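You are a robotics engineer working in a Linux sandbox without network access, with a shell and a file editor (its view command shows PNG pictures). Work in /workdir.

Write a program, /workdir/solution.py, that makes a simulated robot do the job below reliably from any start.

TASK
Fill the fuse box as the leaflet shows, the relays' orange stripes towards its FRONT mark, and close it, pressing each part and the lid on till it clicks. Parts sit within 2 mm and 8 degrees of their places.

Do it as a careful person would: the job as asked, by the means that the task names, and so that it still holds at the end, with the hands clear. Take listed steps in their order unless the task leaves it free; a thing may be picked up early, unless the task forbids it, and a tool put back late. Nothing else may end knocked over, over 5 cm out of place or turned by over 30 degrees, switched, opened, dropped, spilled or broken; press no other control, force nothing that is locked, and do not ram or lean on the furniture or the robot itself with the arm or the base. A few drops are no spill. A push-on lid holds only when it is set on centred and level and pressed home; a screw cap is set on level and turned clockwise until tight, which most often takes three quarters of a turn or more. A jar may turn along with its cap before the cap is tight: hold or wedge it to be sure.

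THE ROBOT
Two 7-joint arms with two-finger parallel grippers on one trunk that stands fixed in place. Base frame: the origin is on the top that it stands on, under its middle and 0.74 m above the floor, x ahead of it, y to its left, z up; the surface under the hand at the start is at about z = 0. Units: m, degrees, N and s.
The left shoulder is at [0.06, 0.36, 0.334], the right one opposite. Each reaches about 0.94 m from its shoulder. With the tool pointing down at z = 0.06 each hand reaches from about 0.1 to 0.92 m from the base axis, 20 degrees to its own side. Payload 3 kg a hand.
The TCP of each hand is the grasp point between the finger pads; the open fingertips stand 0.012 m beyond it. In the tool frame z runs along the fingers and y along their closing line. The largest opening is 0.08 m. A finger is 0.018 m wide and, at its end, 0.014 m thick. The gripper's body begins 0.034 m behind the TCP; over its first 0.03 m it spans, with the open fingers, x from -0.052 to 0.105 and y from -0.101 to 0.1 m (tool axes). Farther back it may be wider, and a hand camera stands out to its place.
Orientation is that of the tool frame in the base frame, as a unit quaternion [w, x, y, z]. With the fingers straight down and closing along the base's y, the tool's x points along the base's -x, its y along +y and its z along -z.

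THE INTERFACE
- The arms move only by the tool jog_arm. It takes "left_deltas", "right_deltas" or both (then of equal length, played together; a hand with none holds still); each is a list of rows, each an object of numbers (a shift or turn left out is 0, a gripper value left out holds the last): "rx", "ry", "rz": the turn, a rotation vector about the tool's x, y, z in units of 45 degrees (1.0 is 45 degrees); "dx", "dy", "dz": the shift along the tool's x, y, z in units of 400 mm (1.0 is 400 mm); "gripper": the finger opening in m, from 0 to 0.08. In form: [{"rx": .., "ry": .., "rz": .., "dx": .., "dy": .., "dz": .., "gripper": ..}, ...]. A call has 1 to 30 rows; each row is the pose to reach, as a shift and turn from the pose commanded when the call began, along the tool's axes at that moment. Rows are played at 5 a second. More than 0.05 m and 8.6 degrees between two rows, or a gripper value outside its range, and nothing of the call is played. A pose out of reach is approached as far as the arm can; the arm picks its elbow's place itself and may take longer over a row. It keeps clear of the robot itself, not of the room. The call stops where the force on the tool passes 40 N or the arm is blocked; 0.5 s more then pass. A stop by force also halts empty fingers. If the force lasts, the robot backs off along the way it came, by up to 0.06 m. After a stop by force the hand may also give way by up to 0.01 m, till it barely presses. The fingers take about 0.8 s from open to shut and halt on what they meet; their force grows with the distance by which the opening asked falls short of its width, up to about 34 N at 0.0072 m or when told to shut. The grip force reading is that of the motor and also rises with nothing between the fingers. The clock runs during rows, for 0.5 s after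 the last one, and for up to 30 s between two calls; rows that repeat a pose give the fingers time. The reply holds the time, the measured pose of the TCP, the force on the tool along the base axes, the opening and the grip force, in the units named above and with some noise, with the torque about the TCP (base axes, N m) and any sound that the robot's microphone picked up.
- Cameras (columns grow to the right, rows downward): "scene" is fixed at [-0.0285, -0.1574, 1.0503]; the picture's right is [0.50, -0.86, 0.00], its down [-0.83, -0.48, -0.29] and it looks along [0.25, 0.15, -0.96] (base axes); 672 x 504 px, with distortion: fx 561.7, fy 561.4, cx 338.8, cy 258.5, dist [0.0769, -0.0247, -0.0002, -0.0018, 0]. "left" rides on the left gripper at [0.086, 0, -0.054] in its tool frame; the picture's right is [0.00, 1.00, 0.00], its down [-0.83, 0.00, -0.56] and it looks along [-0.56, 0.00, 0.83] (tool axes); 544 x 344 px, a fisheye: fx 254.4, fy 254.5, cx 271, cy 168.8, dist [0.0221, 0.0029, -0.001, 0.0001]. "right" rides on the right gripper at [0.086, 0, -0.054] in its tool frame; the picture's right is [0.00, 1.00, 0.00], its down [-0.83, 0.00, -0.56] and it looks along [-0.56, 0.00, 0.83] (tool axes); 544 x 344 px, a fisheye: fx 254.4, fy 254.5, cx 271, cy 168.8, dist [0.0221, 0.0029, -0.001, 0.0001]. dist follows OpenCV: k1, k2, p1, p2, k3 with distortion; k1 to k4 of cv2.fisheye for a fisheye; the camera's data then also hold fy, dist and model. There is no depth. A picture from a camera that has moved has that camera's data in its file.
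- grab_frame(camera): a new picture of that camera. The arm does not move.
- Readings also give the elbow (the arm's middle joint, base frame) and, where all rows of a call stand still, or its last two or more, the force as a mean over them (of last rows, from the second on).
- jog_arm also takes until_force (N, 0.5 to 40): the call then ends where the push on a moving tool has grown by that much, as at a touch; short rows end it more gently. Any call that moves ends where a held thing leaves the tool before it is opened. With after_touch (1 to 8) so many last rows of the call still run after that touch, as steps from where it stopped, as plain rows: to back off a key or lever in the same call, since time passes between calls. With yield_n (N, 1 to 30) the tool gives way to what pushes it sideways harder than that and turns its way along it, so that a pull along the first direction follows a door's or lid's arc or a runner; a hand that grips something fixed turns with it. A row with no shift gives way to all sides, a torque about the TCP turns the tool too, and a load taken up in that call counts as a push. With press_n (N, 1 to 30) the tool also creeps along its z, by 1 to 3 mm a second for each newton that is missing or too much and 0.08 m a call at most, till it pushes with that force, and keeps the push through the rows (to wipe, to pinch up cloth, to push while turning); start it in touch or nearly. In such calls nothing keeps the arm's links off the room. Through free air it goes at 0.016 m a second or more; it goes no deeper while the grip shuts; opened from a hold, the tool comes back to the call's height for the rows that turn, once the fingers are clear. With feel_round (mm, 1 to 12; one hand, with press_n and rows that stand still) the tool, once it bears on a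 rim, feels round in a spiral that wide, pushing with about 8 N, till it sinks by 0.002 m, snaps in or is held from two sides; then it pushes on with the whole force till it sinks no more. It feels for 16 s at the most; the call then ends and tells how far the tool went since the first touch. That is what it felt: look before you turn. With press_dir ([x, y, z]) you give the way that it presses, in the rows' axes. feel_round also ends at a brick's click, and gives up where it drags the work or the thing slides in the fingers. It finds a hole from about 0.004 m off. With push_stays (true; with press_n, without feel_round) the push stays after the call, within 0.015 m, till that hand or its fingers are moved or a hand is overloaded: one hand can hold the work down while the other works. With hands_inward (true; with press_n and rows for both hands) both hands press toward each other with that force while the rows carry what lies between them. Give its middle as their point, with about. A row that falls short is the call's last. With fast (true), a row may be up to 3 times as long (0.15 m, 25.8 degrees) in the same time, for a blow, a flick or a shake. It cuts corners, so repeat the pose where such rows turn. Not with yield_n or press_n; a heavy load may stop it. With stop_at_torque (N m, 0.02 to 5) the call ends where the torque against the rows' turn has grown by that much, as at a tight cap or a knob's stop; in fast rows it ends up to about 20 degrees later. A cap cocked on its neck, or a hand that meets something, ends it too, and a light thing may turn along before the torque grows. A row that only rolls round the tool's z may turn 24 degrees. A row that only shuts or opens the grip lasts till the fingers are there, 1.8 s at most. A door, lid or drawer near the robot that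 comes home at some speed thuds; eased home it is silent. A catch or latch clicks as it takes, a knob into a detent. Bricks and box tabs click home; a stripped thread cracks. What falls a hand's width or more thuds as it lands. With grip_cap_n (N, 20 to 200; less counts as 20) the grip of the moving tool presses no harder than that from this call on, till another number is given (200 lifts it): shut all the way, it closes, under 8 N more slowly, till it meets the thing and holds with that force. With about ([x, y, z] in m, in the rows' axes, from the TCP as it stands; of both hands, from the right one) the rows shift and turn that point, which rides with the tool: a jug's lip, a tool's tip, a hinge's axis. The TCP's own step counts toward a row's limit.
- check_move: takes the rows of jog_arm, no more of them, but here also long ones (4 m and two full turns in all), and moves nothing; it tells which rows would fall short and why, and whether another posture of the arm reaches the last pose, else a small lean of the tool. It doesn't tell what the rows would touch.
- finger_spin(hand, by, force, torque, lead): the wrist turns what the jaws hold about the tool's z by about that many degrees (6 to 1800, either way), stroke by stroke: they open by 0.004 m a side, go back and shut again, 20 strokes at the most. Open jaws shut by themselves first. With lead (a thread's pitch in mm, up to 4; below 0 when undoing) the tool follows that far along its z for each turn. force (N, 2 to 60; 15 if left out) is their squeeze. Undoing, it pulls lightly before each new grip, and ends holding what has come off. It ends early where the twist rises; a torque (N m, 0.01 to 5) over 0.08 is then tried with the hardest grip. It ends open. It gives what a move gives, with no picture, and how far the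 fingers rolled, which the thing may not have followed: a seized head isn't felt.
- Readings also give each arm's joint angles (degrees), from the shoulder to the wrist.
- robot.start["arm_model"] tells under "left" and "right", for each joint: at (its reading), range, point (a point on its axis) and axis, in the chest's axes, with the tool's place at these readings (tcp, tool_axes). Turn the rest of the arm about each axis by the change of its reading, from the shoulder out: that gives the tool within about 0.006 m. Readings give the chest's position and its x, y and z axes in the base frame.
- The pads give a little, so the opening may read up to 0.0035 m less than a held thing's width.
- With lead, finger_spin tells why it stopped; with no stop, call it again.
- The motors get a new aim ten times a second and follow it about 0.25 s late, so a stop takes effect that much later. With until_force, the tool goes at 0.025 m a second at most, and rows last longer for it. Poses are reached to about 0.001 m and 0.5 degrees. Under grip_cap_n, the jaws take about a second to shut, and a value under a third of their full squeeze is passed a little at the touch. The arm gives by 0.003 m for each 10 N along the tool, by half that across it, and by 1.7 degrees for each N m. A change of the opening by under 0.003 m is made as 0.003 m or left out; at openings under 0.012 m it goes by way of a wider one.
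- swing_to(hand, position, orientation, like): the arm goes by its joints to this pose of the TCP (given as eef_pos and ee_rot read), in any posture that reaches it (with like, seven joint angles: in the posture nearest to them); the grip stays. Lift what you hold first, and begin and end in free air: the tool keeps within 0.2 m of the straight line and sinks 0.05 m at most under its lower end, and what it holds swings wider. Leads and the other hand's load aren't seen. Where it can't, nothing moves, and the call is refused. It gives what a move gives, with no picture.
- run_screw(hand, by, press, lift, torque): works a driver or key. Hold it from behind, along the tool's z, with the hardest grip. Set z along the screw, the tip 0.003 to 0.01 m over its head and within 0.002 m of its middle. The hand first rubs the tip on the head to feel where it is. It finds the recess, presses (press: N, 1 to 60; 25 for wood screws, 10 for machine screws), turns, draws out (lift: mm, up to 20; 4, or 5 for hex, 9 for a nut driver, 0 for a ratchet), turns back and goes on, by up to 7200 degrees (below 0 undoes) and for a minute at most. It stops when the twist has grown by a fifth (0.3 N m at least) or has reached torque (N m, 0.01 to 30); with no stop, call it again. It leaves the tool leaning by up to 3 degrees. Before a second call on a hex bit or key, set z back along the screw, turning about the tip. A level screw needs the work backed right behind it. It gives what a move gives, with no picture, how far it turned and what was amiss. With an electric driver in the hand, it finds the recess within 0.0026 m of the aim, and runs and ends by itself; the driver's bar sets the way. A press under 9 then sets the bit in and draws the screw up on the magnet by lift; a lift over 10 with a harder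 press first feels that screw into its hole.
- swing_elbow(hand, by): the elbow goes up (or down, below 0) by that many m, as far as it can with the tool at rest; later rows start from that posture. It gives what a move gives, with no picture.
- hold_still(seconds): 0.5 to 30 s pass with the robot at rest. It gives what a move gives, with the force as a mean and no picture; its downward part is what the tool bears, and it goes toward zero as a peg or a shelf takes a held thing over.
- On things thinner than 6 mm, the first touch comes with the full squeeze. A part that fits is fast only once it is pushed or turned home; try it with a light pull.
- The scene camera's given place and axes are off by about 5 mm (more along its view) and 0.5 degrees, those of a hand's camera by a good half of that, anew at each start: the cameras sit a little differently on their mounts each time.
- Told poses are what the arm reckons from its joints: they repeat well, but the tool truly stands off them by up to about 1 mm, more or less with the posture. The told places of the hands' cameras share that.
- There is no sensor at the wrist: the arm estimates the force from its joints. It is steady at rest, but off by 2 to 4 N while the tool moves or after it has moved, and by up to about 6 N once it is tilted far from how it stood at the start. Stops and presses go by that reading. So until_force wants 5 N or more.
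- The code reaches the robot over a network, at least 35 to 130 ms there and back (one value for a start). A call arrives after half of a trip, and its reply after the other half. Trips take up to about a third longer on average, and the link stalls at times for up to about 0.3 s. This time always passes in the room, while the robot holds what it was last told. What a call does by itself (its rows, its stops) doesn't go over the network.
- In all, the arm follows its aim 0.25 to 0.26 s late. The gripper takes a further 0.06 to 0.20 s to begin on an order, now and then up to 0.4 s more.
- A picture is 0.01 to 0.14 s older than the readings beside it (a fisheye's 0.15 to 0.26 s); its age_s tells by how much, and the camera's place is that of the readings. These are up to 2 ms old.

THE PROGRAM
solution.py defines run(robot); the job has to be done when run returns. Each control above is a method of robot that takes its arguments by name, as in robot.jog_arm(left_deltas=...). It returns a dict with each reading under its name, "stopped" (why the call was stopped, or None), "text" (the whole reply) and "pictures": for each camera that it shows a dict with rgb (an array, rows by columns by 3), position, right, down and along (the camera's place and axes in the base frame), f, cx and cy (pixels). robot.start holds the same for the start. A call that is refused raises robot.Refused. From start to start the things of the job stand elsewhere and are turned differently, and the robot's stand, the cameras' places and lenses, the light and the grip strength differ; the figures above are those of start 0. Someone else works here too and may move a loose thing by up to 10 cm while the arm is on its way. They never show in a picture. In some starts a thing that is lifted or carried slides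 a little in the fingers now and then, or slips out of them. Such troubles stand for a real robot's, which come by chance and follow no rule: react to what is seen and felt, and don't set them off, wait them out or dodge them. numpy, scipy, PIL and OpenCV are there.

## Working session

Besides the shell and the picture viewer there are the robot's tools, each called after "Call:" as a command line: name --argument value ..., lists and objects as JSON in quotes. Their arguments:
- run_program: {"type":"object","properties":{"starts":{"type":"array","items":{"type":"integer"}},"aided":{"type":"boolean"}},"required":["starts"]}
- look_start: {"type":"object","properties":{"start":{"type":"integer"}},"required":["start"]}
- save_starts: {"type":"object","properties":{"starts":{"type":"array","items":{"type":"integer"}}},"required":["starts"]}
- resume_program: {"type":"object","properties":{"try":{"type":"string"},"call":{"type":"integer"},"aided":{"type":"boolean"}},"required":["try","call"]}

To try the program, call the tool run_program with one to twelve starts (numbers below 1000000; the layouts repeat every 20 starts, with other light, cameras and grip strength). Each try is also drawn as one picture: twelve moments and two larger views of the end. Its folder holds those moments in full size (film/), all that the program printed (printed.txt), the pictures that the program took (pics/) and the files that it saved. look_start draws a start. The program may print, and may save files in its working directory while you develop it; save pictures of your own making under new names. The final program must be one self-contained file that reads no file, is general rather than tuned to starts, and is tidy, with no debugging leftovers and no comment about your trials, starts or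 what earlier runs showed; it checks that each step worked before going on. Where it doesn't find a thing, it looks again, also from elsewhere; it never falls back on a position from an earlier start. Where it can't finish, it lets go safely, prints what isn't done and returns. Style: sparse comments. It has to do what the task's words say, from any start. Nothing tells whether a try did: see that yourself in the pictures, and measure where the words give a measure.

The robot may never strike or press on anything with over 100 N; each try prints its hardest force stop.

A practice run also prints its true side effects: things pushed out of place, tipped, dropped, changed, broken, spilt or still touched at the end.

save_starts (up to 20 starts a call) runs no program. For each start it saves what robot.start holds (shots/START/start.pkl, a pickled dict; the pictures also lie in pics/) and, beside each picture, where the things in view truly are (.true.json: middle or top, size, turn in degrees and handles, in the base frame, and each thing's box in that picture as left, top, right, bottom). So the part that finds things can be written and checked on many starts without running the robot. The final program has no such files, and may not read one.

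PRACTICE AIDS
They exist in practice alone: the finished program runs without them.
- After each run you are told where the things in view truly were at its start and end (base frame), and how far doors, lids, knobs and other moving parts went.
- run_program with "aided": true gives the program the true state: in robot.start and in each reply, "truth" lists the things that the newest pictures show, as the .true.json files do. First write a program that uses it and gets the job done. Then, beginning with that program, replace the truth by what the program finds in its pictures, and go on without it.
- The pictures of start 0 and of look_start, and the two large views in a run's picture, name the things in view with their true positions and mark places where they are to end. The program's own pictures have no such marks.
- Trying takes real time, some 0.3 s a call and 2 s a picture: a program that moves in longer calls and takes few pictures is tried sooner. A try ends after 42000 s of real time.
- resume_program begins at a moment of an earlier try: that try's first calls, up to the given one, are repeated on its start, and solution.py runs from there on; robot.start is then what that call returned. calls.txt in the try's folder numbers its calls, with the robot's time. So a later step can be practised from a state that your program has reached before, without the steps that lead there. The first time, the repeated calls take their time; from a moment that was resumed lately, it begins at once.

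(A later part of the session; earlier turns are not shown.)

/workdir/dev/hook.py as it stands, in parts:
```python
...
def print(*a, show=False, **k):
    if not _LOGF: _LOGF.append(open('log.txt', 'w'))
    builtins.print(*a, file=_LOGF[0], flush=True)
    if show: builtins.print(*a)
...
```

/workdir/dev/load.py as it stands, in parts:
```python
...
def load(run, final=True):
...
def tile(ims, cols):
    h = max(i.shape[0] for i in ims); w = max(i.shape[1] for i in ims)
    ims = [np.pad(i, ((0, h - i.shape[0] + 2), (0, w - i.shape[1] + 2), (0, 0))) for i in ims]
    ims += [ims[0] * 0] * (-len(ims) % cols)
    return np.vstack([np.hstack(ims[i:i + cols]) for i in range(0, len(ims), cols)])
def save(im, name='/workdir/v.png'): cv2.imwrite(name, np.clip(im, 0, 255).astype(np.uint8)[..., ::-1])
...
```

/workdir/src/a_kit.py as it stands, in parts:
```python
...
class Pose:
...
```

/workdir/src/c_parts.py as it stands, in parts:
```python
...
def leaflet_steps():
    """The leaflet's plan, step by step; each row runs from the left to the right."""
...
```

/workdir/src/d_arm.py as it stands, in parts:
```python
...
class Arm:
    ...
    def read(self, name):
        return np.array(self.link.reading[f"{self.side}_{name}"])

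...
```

```bash
cd /workdir && cat src/c_parts.py
```

```text
# ---------------------------------------------------------------- colours

# Hue in degrees, least and most saturation.
TINTS = {"neutral": (90, 0, 0.02), "board": (172, 0.06, 0.09), "wood": (68, 0.07, 0.1),
         "pink": (10, 0.11, 0.3), "red": (34, 0.2, 1), "amber": (57, 0.16, 1),
         "yellow": (81, 0.19, 1), "green": (160, 0.19, 1), "blue": (249, 0.14, 1)}
LIGHT = ("neutral", "grey", "white", "label")
AMBER = ("amber", "orange", "brown", "brass")
LOOKALIKES = {**dict.fromkeys(LIGHT, LIGHT + ("black",)), **dict.fromkeys(AMBER, AMBER)}


def colour_maps(rgb, on_board):
    """For each colour, how much each pixel speaks for it, from -1 to 1."""
    def gap(chroma, name):
        hue, least, most = TINTS[name]
        turned = chroma * np.complex64(np.exp(-1j * np.radians(hue)))
        return np.abs(turned - np.clip(turned.real, least, most)) + (on_board & (name == "wood"))

    smooth = cv2.GaussianBlur(rgb.astype(np.float32), (0, 0), 0.7) + 4
    red, green, blue = np.moveaxis(smooth, -1, 0)
    chroma = 0.707 * (red - green) + 0.408j * (red + green - 2 * blue)
    total, value = smooth.sum(-1), smooth.max(-1)
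    board, wood = (gap(chroma / total, name) < 0.03 for name in ("board", "wood"))
    ground = np.float32((board | wood) & (value > 0.5 * np.median(value))) + 1e-6
    lit = ground * value / (1 + 0.4 * wood)
    light = (cv2.blur(lit, (71, 71)) + 0.05 * lit.sum() / ground.sum()) / (cv2.blur(ground, (71, 71)) + 0.05)
    # Glare adds white but takes no colour away, so bright pixels are not scaled down.
    chroma /= np.where(on_board, np.minimum(total, 2.8 * light), total)
    gaps = {name: gap(chroma, name) for name in TINTS}
    best, second = np.partition(list(gaps.values()), 1, axis=0)[:2]
    maps = {name: np.tanh((np.where(g > best, best, second) - g) / 0.025) for name, g in gaps.items()}

    def brighter(share):
        return np.tanh(np.log(value / light / share) / 0.25)

    maps["black"] = np.maximum(np.minimum(maps["neutral"], -brighter(0.7)),
                               np.minimum(np.maximum(maps["neutral"], maps["board"]), -brighter(0.35)))
    maps["grey"] = maps["white"] = np.minimum(maps["neutral"], brighter(0.45))
    maps["brown"] = np.minimum(maps["amber"], -brighter(1.4))
    maps["orange"] = np.minimum(maps["amber"], brighter(0.8))
    maps["label"] = np.maximum(maps["neutral"], np.minimum(maps["board"], 0))
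    maps["brass"] = np.maximum(np.maximum(maps["amber"], maps["yellow"]), 0)
    return {name: m.astype(np.float32) for name, m in maps.items()}


class Sight:
    """A view together with the known things that hide parts in it or look like them."""

    def __init__(self, view, things):
        self.view, self.maps = view, {}
        self.depth = np.full(view.grey.shape, 2000, np.float32)
        self.shows = np.full(view.grey.shape, -1)
        self.things = list(things) + view.hand
        rays = view.all_rays
        for index, solid in enumerate(self.things):
            way, radius = solid.pose.p - view.pose.p, norm(solid.half)
            cone = np.sqrt(way @ way - radius ** 2) if way @ way > radius ** 2 else -np.inf
            near = np.nonzero(rays @ way > cone)
            depth = solid.entry(view.pose.p, rays[near])
            front = depth < self.depth[near]
            near = near[0][front], near[1][front]
            self.depth[near], self.shows[near] = depth[front], index
        self.depth[~view.covers(view.all_pixels)] = 0
        on_board = self.showing(lambda colour: colour not in ("wood", None))
        self.colours = colour_maps(view.rgb, cv2.erode(on_board, np.ones((5, 5))) > 0)

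    def showing(self, test):
        return np.array([test(thing.colour) for thing in self.things] + [False], np.uint8)[self.shows]

    def evidence(self, colour):
        """Where a known thing explains the colour, it says nothing for a part."""
        if colour not in self.maps:
            alike = self.showing(lambda other: other is None or other in LOOKALIKES.get(colour, [colour]))
            self.maps[colour] = np.minimum(self.colours[colour], 1 - cv2.dilate(alike, np.ones((3, 3))))
        return self.maps[colour]

    def look_up(self, points):
        pixels = self.view.project(points).astype(np.float32)
        depth = cv2.remap(self.depth, pixels[..., 0], pixels[..., 1], cv2.INTER_NEAREST)
        return pixels, norm(points - self.view.pose.p) < depth + 1.5


# ---------------------------------------------------------------- the parts
# Part frame: origin in the middle of the top face, z out of it, a relay's stripe towards -x.

class Kind:
    """A shape: body, pins, the mark on its top, and the tool's yaws that leave room at its place."""

    def __init__(self, name, size, bite, yaws, mark=None, pins=()):
        self.name, self.size, self.bite, self.yaws = name, np.array(size, float), bite, yaws
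        self.body = Solid.standing(0, 0, *size[:2], -size[2], 0)
        self.pins = [Solid.standing(x, 0, length, width, -size[2] - depth, -size[2], colour)
                     for x, length, width, depth, colour in pins]
        self.corners = np.concatenate([solid.corners() for solid in [self.body] + self.pins])
        self.height = -self.corners[:, 2].min()
        self.mark = Solid.standing(mark[0], 0, *mark[1:3], -0.01, 0.01, mark[3])
        self.keyed = mark[0] != 0
        body, mark = self.body.dots(np.cbrt(self.size.prod()) / 8), self.mark.dots(1.2)
        self.skins = [(None, body[self.mark.distance(body[:, :3]) > 0.5])]
        if self.mark.colour:
            self.skins.append((self.mark.colour, mark[mark[:, 5] > 0] * (1, 1, 1, 1, 1, 1, 2)))
        self.skins += [(pin.colour, pin.dots(pin.half[0] / 3)) for pin in self.pins]


CUBE = Kind("cube relay", (28, 28, 25), 9, (90, -90), (-11.3, 3.4, 25, "amber"), [(0, 20, 20, 11, "brass")])
MICRO = Kind("micro relay", (22, 15, 25), 9, (90, -90), (-8.3, 3, 11.5, "amber"), [(0, 16, 10, 11, "brass")])
CARTRIDGE = Kind("cartridge fuse", (12, 14, 22), 8, (0, 180, 90, -90), (0, 7.5, 11.5, "label"))
BLADE = Kind("blade fuse", (19, 5, 12), 6, (0, 180), (0, 6, 4, None),
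             [(x, 5.2, 0.8, 7, "neutral") for x in (-4.6, 4.6)])


class Part:
    """A part, the place of its top when it is home, and where it was last seen."""

    def __init__(self, kind, colour, place):
        self.kind, self.colour, self.place = kind, colour, Pose(place)
        self.name, self.pose, self.home = f"{colour} {kind.name}", None, False

    def solids(self, pose=None):
        pose = pose or self.pose
        return ([self.kind.body.placed(pose, self.colour)]
                + [pin.placed(pose) for pin in self.kind.pins]) if pose else []

    def rate(self, p, R, sights, thin=1, marks=True):
        return agreement(self.kind, self.colour, p, R, sights, thin, marks)[0]

    def quality(self, pose, sights):
        """From -1 to 1, how well the pictures bear out this pose."""
        score, area = agreement(self.kind, self.colour, pose.p[None], pose.R[None], sights)
        return score[0] / (area[0] + 150)

    def snap(self, pose, sights, leeway):
        kind = self.kind
        marked = [kind.mark] * bool(kind.mark.colour) + kind.pins * (not kind.keyed)
        return snap([kind.body] + marked, pose, sights, leeway)

    def fit(self, pose, sights, floors, spread, thin=1, marks=True):
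        def rate(p, R):
            corners = self.kind.corners @ R.transpose(0, 2, 1) + p[:, None]
            sunk = floor_under(corners.mean(1), floors) - corners[..., 2].min(1)
            return self.rate(p, R, sights, thin, marks) - 40 * np.maximum(sunk, 0) ** 2

        return climb(rate, pose, spread, self.kind.body.pose.p)


def leaflet_steps():
    """The leaflet's plan, step by step; each row runs from the left to the right."""
    def row(kind, colours, x, ys, top):
        return [Part(kind, colour, (x, y, top)) for colour, y in zip(colours.split(), ys)]

    return [row(CUBE, "black grey black", 41.5, (86.2, 42.2, -1.8), 63),
            row(MICRO, "blue white blue", 41.5, (-37.8, -65.8, -93.8), 63),
            row(CARTRIDGE, "green pink yellow blue red", 0.4, (86.4, 43.2, 0, -43.2, -86.4), 63),
            row(BLADE, "red blue orange yellow", -37.5, (94.5, 67.5, 40.5, 13.5), 58),
            row(BLADE, "red green brown blue", -37.5, (-13.5, -40.5, -67.5, -94.5), 58)]


def agreement(kind, colour, p, R, sights, thin=1, marks=True):
    """For many poses: the picture area for the part less that against it, and their sum."""
    score, area = np.zeros((2, len(p)))
    for sight in sights:
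        eye = np.einsum("bi,bij->bj", sight.view.pose.p - p, R)
        for shade, dots in kind.skins[:None if marks else 1]:
            dots = dots[::thin]
            rays = eye[:, None] - dots[:, :3]
            reach = norm(rays)
            weight = np.maximum((rays * dots[:, 3:6]).sum(-1), 0) * dots[:, 6] * thin * 250 ** 2 / reach ** 3
            if shade and dots[0, 2] < -1:
                weight *= np.isinf(kind.body.entry(dots[:, :3], rays))
            pixels, visible = sight.look_up(dots[:, :3] @ R.transpose(0, 2, 1) + p[:, None])
            weight *= visible
            evidence = weight * sample(sight.evidence(shade or colour), pixels)
            score += evidence.sum(1)
            area += np.abs(evidence).sum(1)
    return score, area


def climb(rate, pose, spread, centre, rounds=7):
    """Random search for the best-rated pose near a given one."""
    rng, mean, spread = np.random.default_rng(0), np.zeros(6), np.array(spread, float)
    for _ in range(rounds):
        moves = mean + spread * rng.normal(size=(70, 6))
        moves[0] = mean
        R = turn(moves[:, 3:], 1) @ pose.R
        p = pose @ centre + moves[:, :3] - R @ centre
        scores = rate(p, R)
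        elite = moves[np.argsort(-scores)[:10]]
        mean, spread = elite.mean(0), 0.45 * spread + 0.55 * elite.std(0)
    best = scores.argmax()
    return scores[best], Pose(p[best], R[best])


def outline(body, view):
    """Points on the visible edges of a cuboid, in its own frame, and the edges' directions."""
    eye, points, ways = body.pose.inv @ view.pose.p, [np.zeros((0, 3))], [np.zeros((0, 3))]
    for way in np.eye(3):
        for corner in grid(*[(0,) if along else (-1, 1) for along in way]).reshape(-1, 3):
            if np.any(eye * corner > body.half) and (body.half[2] > 0.1 or corner[2] > 0):
                ends = view.project(body.pose @ ((corner + [way, -way]) * body.half))
                count = int(min(norm(ends[0] - ends[1]) / 5, 12))
                shares = (np.arange(count) + 0.5) / max(count, 1) * 1.7 - 0.85
                points.append((corner + shares[:, None] * way) * body.half)
                ways.append(np.tile(way, (count, 1)))
    return np.concatenate(points), np.concatenate(ways)


def find_edges(view, points, ways, reach):
    """The nearest strong edge across each point: its pixel, its normal and its weight."""
    pixels = view.project(points)
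    along = view.project(points + 0.1 * ways) - pixels
    along /= norm(along)[:, None]
    across, steps = along[:, ::-1] * (1, -1), np.arange(-reach - 1, reach + 1.01, 0.25)
    strip = (pixels[:, None, None] + steps[:, None, None] * across[:, None, None]
             + np.arange(-2, 3)[:, None] * along[:, None, None])
    profile = sample(view.toned, strip, cv2.INTER_CUBIC).mean(2)
    slope, steps = norm(profile[:, 6:] - profile[:, :-6]), steps[4:-4]
    before, here, after = slope[:, :-2], slope[:, 1:-1], slope[:, 2:]
    strength = (here > before) * (here >= after) * here * np.exp(-(steps / reach) ** 2)
    shifts = steps + 0.125 * (before - after) / np.minimum(before - 2 * here + after, -1e-6)
    shift = np.clip(shifts[np.arange(len(points)), strength.argmax(1)], -reach, reach)
    return pixels + shift[:, None] * across, across, np.minimum(strength.max(1), 1)


def snap(solids, pose, sights, leeway):
    """Refine a pose by laying the edges of its cuboids on those in the pictures."""
    move = np.zeros(6)
    for reach in (3, 2, 1.5):
        edges, now = [], pose.nudged(move)
        for sight, solid in product(sights, solids):
            points, ways = outline(solid.placed(now), sight.view)
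            if len(points):
                points = solid.pose @ points
                visible = sight.look_up((now @ points)[None])[1][0]
                if solid is not solids[0]:
                    rays = now.inv @ sight.view.pose.p - points
                    visible &= np.isinf(solids[0].entry(points + 0.002 * rays, rays))
                pixels, across, weight = find_edges(sight.view, now @ points, ways @ now.R.T, reach)
                edges.append((sight.view, points, pixels, across * (weight * visible)[:, None]))

        def misses(v):
            at = pose.nudged(v)
            return np.concatenate([((view.project(at @ points) - pixels) * across).sum(1)
                                   for view, points, pixels, across in edges])

        for _ in range(4):
            off = misses(move)
            slopes = np.array([misses(move + 0.01 * step) - off for step in np.eye(6)]) / 0.01
            trust, stiff = 1 / (0.25 + (2 * off / reach) ** 2), 1 / np.square(leeway)
            move -= np.linalg.solve(slopes * trust @ slopes.T + np.diag(stiff), slopes * trust @ off + stiff * move)
    return pose.nudged(move)


# ---------------------------------------------------------------- searching

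def floor_under(points, floors):
    """The height of the highest of the level solids under each point."""
    tops = [np.where(np.all(np.abs(s.pose.inv @ points)[..., :2] < s.half[:2], -1), s.pose.p[2] + s.half[2], 0)
            for s in floors]
    return np.max(tops, 0)


def likely_spots(part, sights, floors, middle, reach):
    """Where several pictures agree on the part's colour."""
    plan = middle * (1, 1, 0) + grid(*[np.arange(-r, r + 1, 2) for r in reach], [0])[:, :, 0]
    plan[..., 2] = floor_under(plan, floors)
    kind, layers = part.kind, []
    for height in (kind.size.min() / 2, kind.height - kind.size[2] / 2):
        total, count = np.zeros((2,) + plan.shape[:2])
        for sight in sights:
            pixels, visible = sight.look_up(plan + height * Z)
            total += visible * sample(sight.evidence(part.colour), pixels)
            count += visible
        layers.append(cv2.GaussianBlur(np.maximum(total / (count + 1), 0), (0, 0), kind.size.mean() / 8))
    votes, spots = np.max(layers, 0), []
    while len(spots) < 3 and votes.max() > 0.1:
        spots.append(plan.reshape(-1, 3)[votes.argmax()])
        votes[norm(plan[..., :2] - spots[-1][:2]) < kind.size.max()] = 0
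    return spots


def nearest(sights, point, count=6):
    seeing = [sight for sight in sights if sight.view.sees(point[None])[0]]
    return sorted(seeing, key=lambda sight: norm(sight.view.pose.p - point))[:count]


def resting_poses(part, sights, floors, spot):
    """Scored poses of the part at rest near a spot, the best first: the shape decides, then the marks."""
    kind, found = part.kind, []
    offsets = np.arange(-2, 3) * kind.size.max() / 7
    trials = grid(offsets, offsets, [0, 5], np.arange(0, 180, 15)).reshape(-1, 4)
    for attitude in (np.eye(3), turn(X, 180), turn(X, 90), turn(Y, 90)):
        R = turn(trials[:, 3:] * Z, 1) @ attitude
        p = (spot + trials[:, :3] - R @ kind.body.pose.p) * (1, 1, 0)
        p[:, 2] = floor_under(p + R @ kind.body.pose.p, floors) + trials[:, 2] - (kind.corners @ attitude[2]).min()
        best = part.rate(p, R, sights, 6, marks=False).argmax()
        found.append(part.fit(Pose(p[best], R[best]), sights, floors, (2, 2, 1.5, 3, 3, 7), 3, marks=False))
    return lookalikes(part, max(found, key=lambda f: f[0])[1], sights, floors)


def lookalikes(part, pose, sights, floors):
    """Scored poses that fill about the same space as this one, the best first."""
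    kind, centre, found = part.kind, part.kind.body.pose, []
    for R in Rotation.create_group("O").as_matrix().round():
        twin = not kind.keyed and R[:, 0] @ (4, 2, 1) < 0
        if not twin and np.abs(np.abs(R) @ kind.size - kind.size).max() < 3.5:
            found.append(pose @ centre @ Pose(R=R) @ centre.inv)
    scores = part.rate(np.array([f.p for f in found]), np.array([f.R for f in found]), sights)
    found = [part.fit(found[i], sights, floors, (1, 1, 1, 2, 2, 2), 2) for i in np.argsort(-scores)[:4]]
    return sorted(found, key=lambda f: -f[0])
```

```bash
cd /workdir && cat src/d_arm.py src/e_job.py
```

```text
# ---------------------------------------------------------------- the arms

class Chain:
    """Kinematics of one arm, for many poses at once."""
    REST = np.radians([0, -10, 0, 135, 0, 55, 0])
    MARGIN = np.radians([[25, 20, 25, 45, 25, 45, 35], [25, 20, 25, 16, 25, 25, 35]])

    def __init__(self, start, side):
        model = start["arm_model"][side]
        chest = Pose(np.multiply(start["chest position"], 1000), np.transpose(start["chest axes"]))
        self.zero, self.limits = np.radians(model["at"]), np.radians(model["range"]).T
        self.points = chest @ np.multiply(model["point"], 1000)
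        self.axes = np.array(model["axis"]) @ chest.R.T
        self.tool = told_pose(start, side)

    def forward(self, q):
        R, t = np.tile(np.eye(3), (len(q), 1, 1)), np.zeros((len(q), 3))
        points, axes = [], []
        for point, axis, angle in zip(self.points, self.axes, (q - self.zero).T):
            points.append(R @ point + t)
            axes.append(R @ axis)
            R = R @ Rotation.from_rotvec(angle[:, None] * axis).as_matrix()
            t = points[-1] - R @ point
        return R @ self.tool.p + t, R @ self.tool.R, np.stack(points, 1), np.stack(axes, 1)

    def crowding(self, q):
        low, high = self.limits[0] + self.MARGIN[0], self.limits[1] - self.MARGIN[1]
        return np.minimum(q - low, 0) / self.MARGIN[0] + np.maximum(q - high, 0) / self.MARGIN[1]

    def solve(self, poses):
        """Elbow-up joint angles for each pose and their strain, inf where out of reach."""
        p, R = np.array([g.p for g in poses]), np.array([g.R for g in poses])
        q = np.tile(self.REST, (len(poses), 1))
        wrist = p - 200 * R[:, :, 2] - self.points[0]
        q[:, 0] = np.arctan2(wrist[:, 1], wrist[:, 0]) * self.axes[0, 2]
        rest = self.forward(q)[1].transpose(0, 2, 1) @ R
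        q[:, 6] = (np.arctan2(rest[:, 1, 0] - rest[:, 0, 1], rest[:, 0, 0] + rest[:, 1, 1])
                   * (self.axes[6] @ self.tool.R[:, 2]))
        roll = self.limits[:, 6].mean()
        for count in range(45):
            at, facing, points, axes = self.forward(q)
            spin = Rotation.from_matrix(R @ facing.transpose(0, 2, 1)).as_rotvec()
            error = np.c_[p - at, 300 * spin][..., None]
            J = np.concatenate([np.cross(axes, at[:, None] - points), 300 * axes], 2)
            inverse = J @ np.linalg.inv(J.transpose(0, 2, 1) @ J + 100 * np.eye(6))
            ease = (-0.25 * self.crowding(q) - 0.3 * q * (0, 0, 1, 0, 0.2, 0, 0))[..., None] * (count < 38)
            step = (ease + inverse @ (error - J.transpose(0, 2, 1) @ ease))[..., 0]
            q += step / np.maximum(np.abs(step).max(1, keepdims=True) / 0.35, 1)
            q[:, :6] = np.clip(q[:, :6], *self.limits[:, :6])
            q[:, 6] = (q[:, 6] - roll + np.pi) % (2 * np.pi) + roll - np.pi
        crowding = np.abs(self.crowding(q))
        strain = (crowding ** 2).sum(1) + 0.3 * q[:, 2] ** 2
        return q, np.where((norm(error[..., 0]) < 1) & (crowding.max(1) < 0.8), strain, np.inf)


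def told_pose(reading, side):
    w, *xyz = reading[side + "_ee_rot"]
    return Pose(np.multiply(reading[side + "_eef_pos"], 1000), Rotation.from_quat([*xyz, w]).as_matrix())


class Link:
    """The robot with its newest readings and the clicks heard so far."""

    def __init__(self, robot):
        self.robot, self.reading, self.clicks = robot, robot.start, 0

    def call(self, name, **arguments):
        try:
            reply = getattr(self.robot, name)(**arguments)
        except self.robot.Refused as refusal:
            raise Setback(f"{name} was refused: {refusal}") from None
        if "left_eef_pos" in reply:
            self.reading = reply
        heard = [line for line in reply["text"].splitlines() if line.startswith("heard")]
        self.clicks += any("snap" in line or "click" in line for line in heard)
        return reply


class Arm:
    """One arm. Its poses are in the common frame: the told pose plus a calibrated bias."""

    def __init__(self, link, side):
        self.link, self.side = link, side
        self.chain = Chain(link.reading, side)
        self.bias, self.mount = np.zeros(3), CAMERA
        self.aim = self.pose
        self.home = Pose((430, self.chain.points[0, 1], 520), DOWN)

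    def read(self, name):
        return np.array(self.link.reading[f"{self.side}_{name}"])

    @property
    def pose(self):
        return told_pose(self.link.reading, self.side) + self.bias

    @property
    def opening(self):
        return 1000 * float(self.read("gripper_width"))

    @property
    def force(self):
        return self.read("wrist_force")

    def shift_bias(self, shift):
        self.bias, self.aim = self.bias + shift, self.aim + shift

    def rows(self, poses, grip=None):
        rows = []
        for pose in poses:
            step = self.aim.inv @ pose
            values = np.r_[step.p / 400, turn_of(step.R) / 45].tolist()
            rows.append(dict(zip(("dx", "dy", "dz", "rx", "ry", "rz"), values)))
            if grip is not None:
                rows[-1]["gripper"] = float(np.clip(grip, 0, 80)) / 1000
        return rows

    def play(self, poses, grip=None, **options):
        """Play one row for each pose; tells whether the call was stopped."""
        reply = self.link.call("jog_arm", **{self.side + "_deltas": self.rows(poses, grip)}, **options)
        off, skew = self.pose.gap(poses[-1])
        adrift = (off > 2.2 or skew > 1.2) and norm(self.force) < 5
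        self.aim = self.pose if reply["stopped"] or adrift else poses[-1]
        return bool(reply["stopped"])

    def line(self, goal, pace, start=None):
        start = start or self.aim
        length, angle = start.gap(goal)
        count = int(max(length / pace, angle / 7)) + 1
        shares = np.linspace(0, 1, count + 1)[1:]
        if length > 40 or angle > 15:
            shares = np.r_[0.3 / count, np.linspace(0, 1, count + 2)[1:-1], 1 - 0.2 / count, 1]
        return [start.towards(goal, share) for share in shares]

    def move(self, goal, pace=35, grip=None):
        """Go straight through free air."""
        poses = self.line(goal, pace) + [goal]
        for first in range(0, len(poses), 30):
            if self.play(poses[first:first + 30], grip):
                raise Setback(f"the {self.side} hand was stopped on its way")
        off, skew = self.pose.gap(goal)
        if off > 4 or skew > 2:
            raise Setback(f"the {self.side} hand fell short")

    def swing(self, goal, q):
        x, y, z, w = Rotation.from_matrix(goal.R).as_quat().tolist()
        self.link.call("swing_to", hand=self.side, position=((goal.p - self.bias) / 1000).tolist(),
                       orientation=[w, x, y, z], like=np.degrees(q).tolist())
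        self.aim = goal if self.pose.gap(goal)[0] < 2.2 else self.pose

    def reaches(self, goal):
        rows = self.rows([self.aim.towards(goal, share) for share in (0.5, 1)])
        return "fall short" not in self.link.call("check_move", **{self.side + "_deltas": rows})["text"]

    def grip(self, opening):
        self.play([self.aim] * 3, opening)

    def settle(self, goal, within=0.25):
        """Come to a pose exactly. Always arriving along the fingers makes the joints' friction repeat."""
        command = goal
        for _ in range(4):
            back = command @ Pose(-3 * Z)
            self.play(self.line(back, 15) + [back, back.towards(command, 0.5), command, command])
            error = self.pose.inv @ goal
            if norm(error.p[:2]) < within and norm(turn_of(error.R)) < 0.3:
                break
            command = self.aim @ error
        if self.pose.gap(goal)[0] > 2:
            raise Setback(f"the {self.side} hand does not settle")

    def touch(self, goal, force=5):
        """Creep towards a pose; tells whether something was met."""
        return self.play(self.line(goal, max(1.5, self.aim.gap(goal)[0] / 25)), until_force=force)

    def look(self):
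        picture = self.link.call("grab_frame", camera=self.side)["pictures"][self.side]
        axes = Rotation.from_matrix(np.transpose([picture[k] for k in ("right", "down", "along")]))
        return View(picture, Pose(self.pose.p, axes.as_matrix() @ CAMERA.R.T), self.mount, self.opening)


# ---------------------------------------------------------------- moving about

CRUISE = 76
ROBOT = [Solid.standing(45, y, 210, 240, 0, 420) for y in (-360, 360)] + [Solid.standing(45, 0, 100, 100, 0, 900)]


def hand_points(opening, load=()):
    return np.concatenate([s.skin(5) for s in fingers(opening) + list(load)] + [s.skin(18) for s in PALM])


class Bench:
    """Both arms at the kit: calibration, and travel that keeps clear of what stands there."""

    def __init__(self, robot):
        self.link = Link(robot)
        self.arms = [Arm(self.link, side) for side in ("right", "left")]
        self.kit = None

    def other(self, arm):
        return self.arms[arm is self.arms[0]]

    def fixtures(self):
        return [s.placed(self.kit) for s in [BOARD] + BOX + HOLDERS] if self.kit else []

    def obstacles(self):
        return self.fixtures() + [s.placed(self.kit) for s in ROOM if self.kit] + ROBOT

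    def elbow_room(self, arm, q):
        elbows = arm.chain.forward(q)[2][:, 2]
        return np.all([wall.placed(self.kit).distance(elbows) > 100 for wall in ROOM if self.kit], 0)

    def upright(self, x, y, z, yaw):
        return self.kit @ Pose((x, y, z), turn(Z, yaw) @ DOWN)

    def travel(self, arm, goal, load=(), grip=None):
        """Go up, across and down; by the joints where a straight line would wind the arm up."""
        points, solids = hand_points(max(arm.opening, grip or 0), load), self.obstacles()
        now = np.radians(arm.read("joint angles"))

        def raised(pose, floor):
            return pose + max(0, floor - (pose @ points)[:, 2].min()) * Z

        def clear(poses, q):
            return (self.elbow_room(arm, q).all()
                    and all(clearance(solids, pose @ points) > 4 for pose in poses))

        shares = np.linspace(0, 1, 12)
        for floor in (CRUISE, CRUISE + 50, CRUISE + 110):
            start, end = raised(arm.aim, floor), raised(goal, floor)
            path = [start.towards(end, share) for share in shares]
            q, strain = arm.chain.solve(path)
            smooth = np.abs(np.diff(np.r_[[now], q], axis=0)).max() < 0.6
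            if smooth and strain.max() < max(strain[0], strain[-1]) + 0.5 and clear(path[1:], q[1:]):
                swing = False
                break
            q = now + shares[2:, None] * (q[-1] - now)
            p, R, _, _ = arm.chain.forward(q)
            if floor > CRUISE and np.isfinite(strain[-1]) and clear(map(Pose, p, R), q):
                swing = True
                break
        else:
            raise Setback(f"no free way for the {arm.side} hand")
        if arm.aim.gap(start)[0] > 1:
            arm.move(start)
        if swing:
            arm.swing(end, q[-1])
        arm.move(end, grip=grip)
        if end.gap(goal)[0] > 1:
            arm.move(goal)

    def take_turn(self, arm):
        idle = self.other(arm)
        if idle.pose.gap(idle.home)[0] > 10:
            self.travel(idle, idle.home)

    def look_from(self, arm, pose, grip=80):
        self.take_turn(arm)
        self.travel(arm, pose, grip=grip)
        return arm.look()

    def strain(self, arm, poses, opening=80):
        """How awkward each pose is for this arm; inf where it is out of reach or blocked."""
        solids, points = self.obstacles(), hand_points(opening)
        q, strain = arm.chain.solve(poses)
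        strain = np.where(self.elbow_room(arm, q), strain, np.inf)
        return np.array([s if np.isfinite(s) and clearance(solids, pose @ points) > 6 else np.inf
                         for s, pose in zip(strain, poses)])

    def easiest(self, poses):
        """For each pose the arm that takes it with the least strain, or None."""
        strain = np.array([self.strain(arm, poses) for arm in self.arms])
        return [self.arms[s.argmin()] if s.min() < 1 else None for s in strain.T]

    def register(self):
        """Find the box, then calibrate each hand's height and camera on it."""
        for arm in self.arms:
            arm.move(arm.aim + (400 - arm.aim.p[2]) * Z)
            arm.move(arm.home)
        scout = self.arms[0]
        for x, y in ((360, 0), (400, -140), (400, 140), (470, 0)):
            view = self.look_from(scout, Pose((x, y, 260), turn(Y, 25) @ DOWN))
            kit, count = fit_labels(view, find_box(view), leeway=(8, 8, 8, 1, 1, 2))
            if count >= 8:
                break
        else:
            raise Setback("the fuse box is not in sight")
        self.kit = Pose(kit.p * (1, 1, 0), turn(Z, turn_of(kit.R)[2]))
        for arm in self.arms:
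            self.calibrate(arm, first=arm is scout)

    def calibrate(self, arm, first):
        away = -np.sign(arm.home.p[1])
        self.take_turn(arm)
        spots = [self.upright(0, y * away, BOX_TOP + TIP, yaw * away) for y in (21, 65) for yaw in (0, 45, 90)]
        spot = spots[np.argmin(self.strain(arm, [spot + 14 * Z for spot in spots], 0).round(1))]
        self.travel(arm, spot + 14 * Z, grip=0)
        if not arm.touch(spot + -10 * Z) or arm.pose.gap(spot)[0] > 9:
            raise Setback("the box's top is not where it was seen")
        arm.shift_bias((spot.p - arm.pose.p) * Z)
        views = []
        for yaw, z in ((0, 135), (45, 165), (90, 145), (165, 135), (-70, 150)):
            poses = [self.upright(x, y * away, z, yaw * away) for x in (0, 25) for y in (0, 40, -40)]
            strain = self.strain(arm, poses).round(1)
            if strain.min() < 1.5:
                views.append(self.look_from(arm, poses[strain.argmin()]))
        kit, arm.mount = fit_mount(views, self.kit, CAMERA)
        if first:
            self.kit = kit
        arm.shift_bias(self.kit.p - kit.p)
```

```bash
cd /workdir && cat dev/hook.py dev/collect.py dev/load.py dev/ptest.py
```

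```text
import pickle, time, traceback, builtins
_LOGF = []
def print(*a, show=False, **k):
    if not _LOGF: _LOGF.append(open('log.txt', 'w'))
    builtins.print(*a, file=_LOGF[0], flush=True)
    if show: builtins.print(*a)
np.set_printoptions(precision=2, suppress=True, linewidth=200)
LOG = dict(views=[], notes=[])
_call, _look = Link.call, Arm.look
TRUTH = {}
NCALL = [0]
def call(self, name, **kw):
    try:
        r = _call(self, name, **kw)
    except Setback as e:
        print('  REFUSED', e); raise
    NCALL[0] += 1
    if name == 'grab_frame': TRUTH['last'] = r.get('truth')
    elif name == 'check_move':
        if 'short' in r['text']: print('  check', r['text'][:300])
    else:
        hs = [h for h in ('left', 'right') if h + '_deltas' in kw or kw.get('hand') == h]
        for h in hs:
            P = told_pose(r, h)
            heard = [l for l in r['text'].split('\n') if l.startswith('heard')]
            print('  %d %.0fs %s %s%s p%s r%s F%s w%.1f J%s %s %s' % (NCALL[0], r['time_s'], h[0], name[:3], len(kw.get(h + '_deltas', ())), P.p.round(1), turn_of(P.R @ DOWN.T).round(1),
                  np.round(r[h + '_wrist_force']).astype(int), r[h + '_gripper_width'] * 1e3, np.round(r[h + '_joint angles']).astype(int), (r['stopped'] or '')[:110], heard or ''))
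    return r
def look(self):
    v = _look(self)
    v.index = len(LOG['views'])
    LOG['views'].append(dict(side=self.side, tool=(v.tool.p, v.tool.R), bias=self.bias.copy(), mount=(self.mount.p, self.mount.R), opening=v.opening, truth=TRUTH['last'], call=NCALL[0]))
    print('  %d view %d' % (NCALL[0], v.index))
    return v
Link.call, Arm.look = call, look
_run = run
def run(robot):
    t = time.time(); c = time.process_time()
    try: _run(robot)
    except Exception:
        print(traceback.format_exc()[-900:], show=True)
    finally:
        pickle.dump(LOG, open('log.pkl', 'wb')); print('real %.0f cpu %.0f views %d' % (time.time() - t, time.process_time() - c, len(LOG['views'])), show=True)


def run(robot):
    b = Bench(robot)
    b.register()
    LOG['kit'] = (b.kit.p, b.kit.R)
    LOG['arms'] = {a.side: (a.bias, a.mount.p, a.mount.R) for a in b.arms}
    LOG['first'] = len(LOG['views'])
    poses = [b.upright(x, y, 120, yaw) for x, y in ((10, -215), (150, -205), (42, 200)) for yaw in (-90, 0, 90, 180)]
    who = b.easiest(poses)
    for arm in b.arms[::-1]:
        for p, w in zip(poses, who):
            if w is arm:
                try: b.look_from(arm, p)
                except Setback as e: print('SETBACK', e)
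    print('kit', b.kit.p, turn_of(b.kit.R), [(a.bias, a.mount.p, turn_of((CAMERA.inv @ a.mount).R)) for a in b.arms], [w and w.side[0] for w in who])
import pickle, json, glob, os, re, sys, time
import numpy as np, cv2
np.set_printoptions(precision=2, suppress=True, linewidth=200)
for _f in sorted(glob.glob('/workdir/src/*.py')): exec(compile(open(_f).read(), _f, 'exec'))
def load(run, final=True):
    d = '/workdir/runs/' + run
    L = pickle.load(open(d + '/log.pkl', 'rb'))
    fs = [f for f in sorted(glob.glob(d + '/pics/*.png'), key=lambda f: int(os.path.basename(f).split('_')[0])) if not os.path.basename(f).startswith('000') and 'scene' not in f]
    vs = []
    for f, e in zip(fs, L['views']):
        j = json.load(open(f[:-4] + '.json')); j['rgb'] = cv2.imread(f)[..., ::-1].copy()
        tool, mount = Pose(*e['tool']), Pose(*e['mount'])
        if final and 'arms' in L:
            b, mp, mR = L['arms'][e['side']]
            tool, mount = tool + (b - e['bias']), Pose(mp, mR)
        v = View(j, tool, mount, e['opening']); v.side = e['side']; v.truth = e['truth']; v.file = f; v.index = len(vs); v.entry = e
        vs.append(v)
    return L, vs
def tile(ims, cols):
    h = max(i.shape[0] for i in ims); w = max(i.shape[1] for i in ims)
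    ims = [np.pad(i, ((0, h - i.shape[0] + 2), (0, w - i.shape[1] + 2), (0, 0))) for i in ims]
    ims += [ims[0] * 0] * (-len(ims) % cols)
    return np.vstack([np.hstack(ims[i:i + cols]) for i in range(0, len(ims), cols)])
def save(im, name='/workdir/v.png'): cv2.imwrite(name, np.clip(im, 0, 255).astype(np.uint8)[..., ::-1])
def crop(v, P, half=24, sc=5, solids=(), dots=()):
    """Perspective crop about a 3D point, half = mm."""
    d = P - v.pose.p; dist = norm(d); a = d / dist
    r = np.cross(v.pose.R[:, 1], a); r /= norm(r); dn = np.cross(a, r)
    n = int(2 * half * sc); g = (np.arange(n) - (n - 1) / 2) / sc
    pts = P + g[None, :, None] * r + g[:, None, None] * dn
    px = v.project(pts).astype(np.float32)
    im = cv2.remap(np.ascontiguousarray(v.rgb), px[..., 0], px[..., 1], cv2.INTER_CUBIC)
    def to(Q):
        q = Q - v.pose.p; q = q * (dist / (q @ a))[..., None]
        return np.stack([q @ r, q @ dn], -1) * sc + (n - 1) / 2
    for s in solids:
        e = s.pose.inv @ v.pose.p
        for ax in range(3):
            b, c = (ax + 1) % 3, (ax + 2) % 3
            for sb in (-1, 1):
                for sc_ in (-1, 1):
                    if e[b] * sb > s.half[b] or e[c] * sc_ > s.half[c]:
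                        u = np.zeros((2, 3)); u[:, b] = sb; u[:, c] = sc_; u[:, ax] = (-1, 1)
                        q = (to(s.pose @ (u * s.half)) * 16).round().astype(int)
                        cv2.line(im, tuple(q[0].tolist()), tuple(q[1].tolist()), (255, 0, 255), 1, cv2.LINE_AA, 4)
    for Q in dots: cv2.circle(im, tuple(to(Q).round().astype(int).tolist()), 3, (0, 255, 255), -1)
    return im
def closest(vs, P, n):
    return sorted([v for v in vs if v.sees(P[None]).all()], key=lambda v: norm(v.pose.p - P))[:n]
exec(open('/workdir/dev/load.py').read())
OUT={}
def analyse(r):
    L,vs=load(r); kit=Pose(*L['kit']); vs=vs[L['first']:]
    fx=[s.placed(kit) for s in [BOARD]+BOX+HOLDERS+ROOM+[Solid.standing(155,0,129,223,12,37,'white'),Solid.standing(155,0,14,56,37,52,'black')]]+ROBOT
    floors=fx[:3]
    parts=sum(leaflet_steps(),[])
    t=time.time()
    sights=[Sight(v,fx) for v in vs]
    cands=[]
    for h in HOLDERS:
        kind={18.5:CUBE,14.5:MICRO,11.25:CARTRIDGE,14:BLADE}[h.half[0]]
        pose=kit@Pose((*h.pose.p[:2],{CUBE:49,MICRO:49,CARTRIDGE:34,BLADE:32.5}[kind]))
        ss=nearest(sights,pose.p)
        cands+=[(p.quality(pose,ss),p,h,pose) for p in parts if p.kind is kind]
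    0 and print('   amber',['%.2f'%q for q,p,h,_ in cands if p.colour in('orange','brown') and (h is HOLDERS[12] or h is HOLDERS[18])],'cube',['%.2f'%q for q,p,h,_ in cands if h in HOLDERS[:3] and p in parts[:2]])
    used=set(); acc=[]; rej=[]
    for q,p,h,pose in sorted(cands,key=lambda c:-c[0]):
        if p.pose is None and h not in used:
            if q>-0.3: p.pose=pose; used.add(h); acc.append('%.2f %s'%(q,p.name[:9]))
            else: rej.append('%.2f %s'%(q,p.name[:9]))
    0 and print(r,'held: low',acc[-3:],'rej',rej[:1],'t %.1f'%(time.time()-t))
    ims=[]
    while os.environ.get('FULL'):
        missing=[p for p in parts if p.pose is None]
        if not missing: break
        sights=[Sight(v,fx+sum([p.solids() for p in parts],[])) for v in vs]
        p=missing[0]; res=[]
        for spot in likely_spots(p,sights,floors,kit@np.array([40,0,0]),(210,380)):
            ss=nearest(sights,spot+8*Z)
            if ss: res.append((resting_poses(p,ss,floors,spot),ss))
        if not res: print('  none',p.name); parts.remove(p); continue
        res.sort(key=lambda x:-x[0][0][0]); f,ss=res[0]; pose=f[0][1]
        fine=p.snap(pose,ss,(1,1,1,2,2,2))
        c=lambda P:(kit.inv@P)@np.array([0,0,-p.kind.height/2])
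        print(r[-3:],p.name,'q %.2f'%p.quality(pose,ss),c(fine).round(1),'z',fine.R[:,2],'x',fine.R[:,0],' '.join('%d/%d'%(s,P.gap(pose)[1]) for s,P in f[:4]),[int(x[0][0][0]) for x in res[1:]])
        p.pose=fine; OUT.setdefault(r,[])
        ims+=([crop(s.view,fine@p.kind.body.pose.p,24,3.2,p.solids(),[fine@p.kind.mark.pose.p]) for s in ss]+[np.zeros((153,153,3),np.uint8)]*3)[:2]
    OUT[r]=(L['kit'],[((kit.inv@p.pose).p,(kit.inv@p.pose).R) for p in parts])
    return ims
ims=[]
for r in sys.argv[1:]: ims+=analyse(r)
if ims: save(tile(ims,10))
pickle.dump(OUT,open('/workdir/dev/layouts.pkl','wb'))
```

```bash
cd /workdir && cat > /tmp/ls.py <<'E'
exec(open('/workdir/dev/load.py').read())
A=pickle.load(open('dev/layouts_all.pkl','rb')); B=pickle.load(open('dev/layouts.pkl','rb'))
A.update(B)
parts=sum(leaflet_steps(),[])
for r,(kit,ps) in sorted(A.items(),key=lambda x:int(x[0].split('start')[1])%20):
    print(r,np.round(kit[0][:2]))
    for p,(pp,R) in zip(parts,ps):
        if abs(R[2,2]-1)>1e-3 or abs(R[0,0]-1)>1e-3:
            c=Pose(pp,R)@np.array([0,0,-p.kind.height/2])
            print('    ',p.name,c.round(1),'z',R[:,2].round(2),'x',R[:,0].round(2))
E
python /tmp/ls.py; ls runs | tail -40 | tr '\n' ' '
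```

```text
013_start100 [257. -10.]
     green cartridge fuse [ 158.3 -202.4   17.8] z [-0.31  0.95 -0.04] x [ 0.04 -0.03 -1.  ]
     red cartridge fuse [ 140.1 -224.1   17.6] z [-0.89 -0.45 -0.04] x [ 0.02  0.04 -1.  ]
     blue blade fuse [  71.5 -236.4   14.7] z [ 0.69 -0.73  0.  ] x [0.73 0.69 0.01]
013_start101 [256. -10.]
     blue micro relay [131.9 194.9  19.2] z [-0.77  0.63 -0.01] x [0.63 0.77 0.03]
     yellow blade fuse [  -1.4 -151.9   14.6] z [ 0.81  0.58 -0.01] x [-0.58  0.81  0.01]
     green blade fuse [  57.9 -126.2   14.7] z [ 0.97 -0.25  0.  ] x [0.25 0.97 0.04]
014_start102 [206.  40.]
     pink cartridge fuse [ 106.9 -149.5   17.6] z [-0.07 -1.   -0.04] x [-0.01  0.04 -1.  ]
     red blade fuse [  65.1 -172.5   14.5] z [ 0.68 -0.73 -0.01] x [-0.73 -0.68 -0.01]
013_start103 [256. -10.]
     blue micro relay [ 20.2 195.7  18.6] z [ 0.74  0.67 -0.02] x [ 0.67 -0.74 -0.01]
     blue micro relay [125.3 198.2  18.5] z [ 0.88 -0.47  0.02] x [-0.47 -0.88  0.03]
     yellow blade fuse [ -31.7 -134.9   14.2] z [ 0.98  0.18 -0.02] x [-0.18  0.98  0.03]
013_start104 [306. -60.]
     green cartridge fuse [ 159.1 -166.2   16.6] z [-0.53 -0.85  0.  ] x [-0.01 -0.   -1.  ]
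013_start105 [256. -10.]
013_start106 [306. -10.]
     red cartridge fuse [ 145.8 -198.1   17.2] z [ 0.   -1.    0.03] x [ 0.01 -0.03 -1.  ]
013_start107 [306.  40.]
     green cartridge fuse [ 158.6 -163.3   17.3] z [-0.95 -0.31 -0.03] x [ 0.03  0.01 -1.  ]
     pink cartridge fuse [ 106.8 -148.    17.4] z [-0.54 -0.84 -0.03] x [ 0.    0.03 -1.  ]
013_start108 [255. -10.]
     blue blade fuse [ -17.3 -242.7   13.9] z [-0.99  0.15  0.03] x [0.15 0.99 0.01]
013_start109 [256. -10.]
     orange blade fuse [  75.4 -284.3    8.6] z [-0.   -0.04 -1.  ] x [ 1.   -0.07  0.  ]
014_start111 [306. -10.]
     blue cartridge fuse [ 131.5 -269.5   17.5] z [ 1.    0.01 -0.04] x [-0.04 -0.02 -1.  ]
     brown blade fuse [ -21.1 -206.3   14.2] z [ 0.17  0.99 -0.01] x [-0.99  0.17 -0.01]
014_start112 [306. -10.]
     blue blade fuse [  19.4 -236.2   14.1] z [ 0.26  0.97 -0.  ] x [-0.97  0.26  0.01]
     yellow blade fuse [  -4.1 -150.6   14.4] z [ 0.94 -0.35  0.02] x [-0.35 -0.94 -0.  ]
     blue blade fuse [ -16.1 -205.7   14. ] z [ 1.    0.01 -0.02] x [-0.01  1.    0.01]
014_start113 [256.  -9.]
     blue cartridge fuse [ 107.8 -243.9   17.2] z [-0.08 -1.   -0.03] x [-0.    0.03 -1.  ]
     yellow blade fuse [ -55.9 -152.2   14.4] z [ 0.84 -0.54 -0.02] x [-0.54 -0.84 -0.01]
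014_start114 [306. -60.]
     blue blade fuse [  65.7 -245.8   13.8] z [-0.47  0.88  0.03] x [0.88 0.47 0.01]
014_start115 [256. -10.]
     grey cube relay [ 90.7 240.1  30.6] z [-0.03  0.03  1.  ] x [-0.14  0.99 -0.03]
     brown blade fuse [ -42.4 -170.7   13.9] z [-0.98  0.18 -0.03] x [0.18 0.98 0.01]
     blue blade fuse [  72.  -222.1   13.9] z [0.87 0.5  0.02] x [-0.5   0.87  0.01]
014_start116 [305.  41.]
     blue micro relay [ 99.7 194.   18.7] z [-0.98  0.18 -0.01] x [0.18 0.98 0.04]
     red blade fuse [  -1.9 -261.9   13.9] z [-1.   -0.02  0.  ] x [-0.02  1.    0.01]
     green blade fuse [  48.6 -131.7   13.8] z [ 0.68 -0.73  0.04] x [-0.73 -0.68  0.  ]
     blue blade fuse [ -14.  -208.6   13.8] z [0.28 0.96 0.  ] x [ 0.96 -0.28 -0.01]
014_start117 [256. -60.]
     black cube relay [ 57.4 220.4  30.7] z [-0.04  0.01  1.  ] x [-0.65 -0.76 -0.02]
     pink cartridge fuse [ 105.6 -175.4   17.2] z [ 0.2  -0.98 -0.  ] x [-0.01  0.   -1.  ]
     blue blade fuse [  71.9 -219.6   14.3] z [-0.18  0.98  0.03] x [ 0.98  0.18 -0.01]
014_start118 [306.  90.]
     orange blade fuse [  63.3 -287.     9.3] z [-0.03  0.01 -1.  ] x [-0.51  0.86  0.02]
     yellow blade fuse [ -14.2 -132.3   14.1] z [-0.26  0.96  0.04] x [-0.97 -0.26 -0.  ]
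012_start19 [ 256. -110.]
     red blade fuse [ -25.2 -308.5    1.4] z [-0.57  0.82  0.01] x [0.82 0.57 0.01]
     blue blade fuse [  -6.2 -234.    14. ] z [ 0.86 -0.52  0.01] x [-0.52 -0.86  0.03]
003_start17 004_start0 006_start0 007_start8 008_start0 009_start0 010_start0 011_start0 012_start19 013_start100 013_start101 013_start102 013_start103 013_start104 013_start105 013_start106 013_start107 013_start108 013_start109 014_start102 014_start110 014_start111 014_start112 014_start113 014_start114 014_start115 014_start116 014_start117 014_start118 014_start119 015_start118 
```

Call:
look_start --start 16

```text
time_s: 0.0
left_eef_pos: [0.5613, 0.3246, 0.3157]
left_ee_rot: [0.0, 0.0, 1.0, 0.0]
left_wrist_force: [0.0, 0.0, 0.0]
left_wrist_torque: [0.0, 0.0, 0.0]
left_gripper_width: 0.0802
left_finger_force: 0.0
left_joint angles: [0.2, -6.6, 3.7, 128.8, 0.5, 57.8, 3.7]
left_elbow: [0.1059, 0.354, 0.6571]
right_eef_pos: [0.5999, -0.1899, 0.3196]
right_ee_rot: [0.0, 0.0, 1.0, 0.0]
right_wrist_force: [0.0, 0.0, 0.0]
right_wrist_torque: [0.0, 0.0, 0.0]
right_gripper_width: 0.0802
right_finger_force: 0.0
right_joint angles: [12.5, 3.8, 5.1, 115.7, -0.4, 60.5, 17.8]
right_elbow: [0.1591, -0.331, 0.6439]
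chest position: [0.0001, 0.0001, 0.334]
chest axes: [[1.0, 0.0, 0.0], [0.0, 1.0, 0.0], [0.0, 0.0, 1.0]]
pictures: runs/016_start16/pics/000_scene.png, runs/016_start16/pics/000_right.png, runs/016_start16/pics/000_left.png
```

View /workdir/runs/016_start16/pics/000_scene.png

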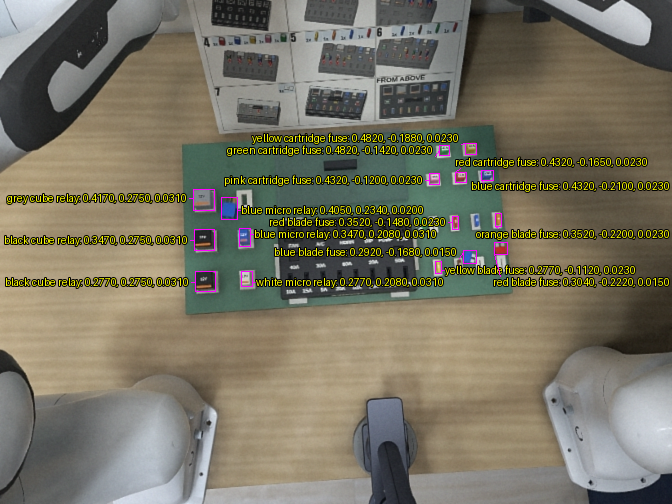

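```bash
cd /workdir && ls runs/010_start0/pics runs/011_start0/pics runs/009_start0/pics | grep png | tr '\n' ' '; cat > /tmp/t.py <<'E'
exec(open('/workdir/dev/load.py').read())
L,vs=load('013_start105'); kit=Pose(*L['kit'])
print(len(vs),L['first'])
save(tile([vs[i].rgb for i in (0,3,4,8)],2))
E
python /tmp/t.py
```

```text
000_left.png 000_right.png 000_scene.png 013_right.png 019_right.png 033_right.png 042_right.png 050_right.png 058_right.png 062_right.png 070_right.png 079_right.png 088_right.png 092_right.png 100_right.png 110_right.png 118_right.png 124_right.png 132_right.png 141_right.png 151_right.png 155_right.png 162_right.png 160_right.png 165_left.png 168_left.png 170_left.png 176_left.png 194_left.png 198_left.png 199_scene.png 243_left.png 245_left.png 21 9
```

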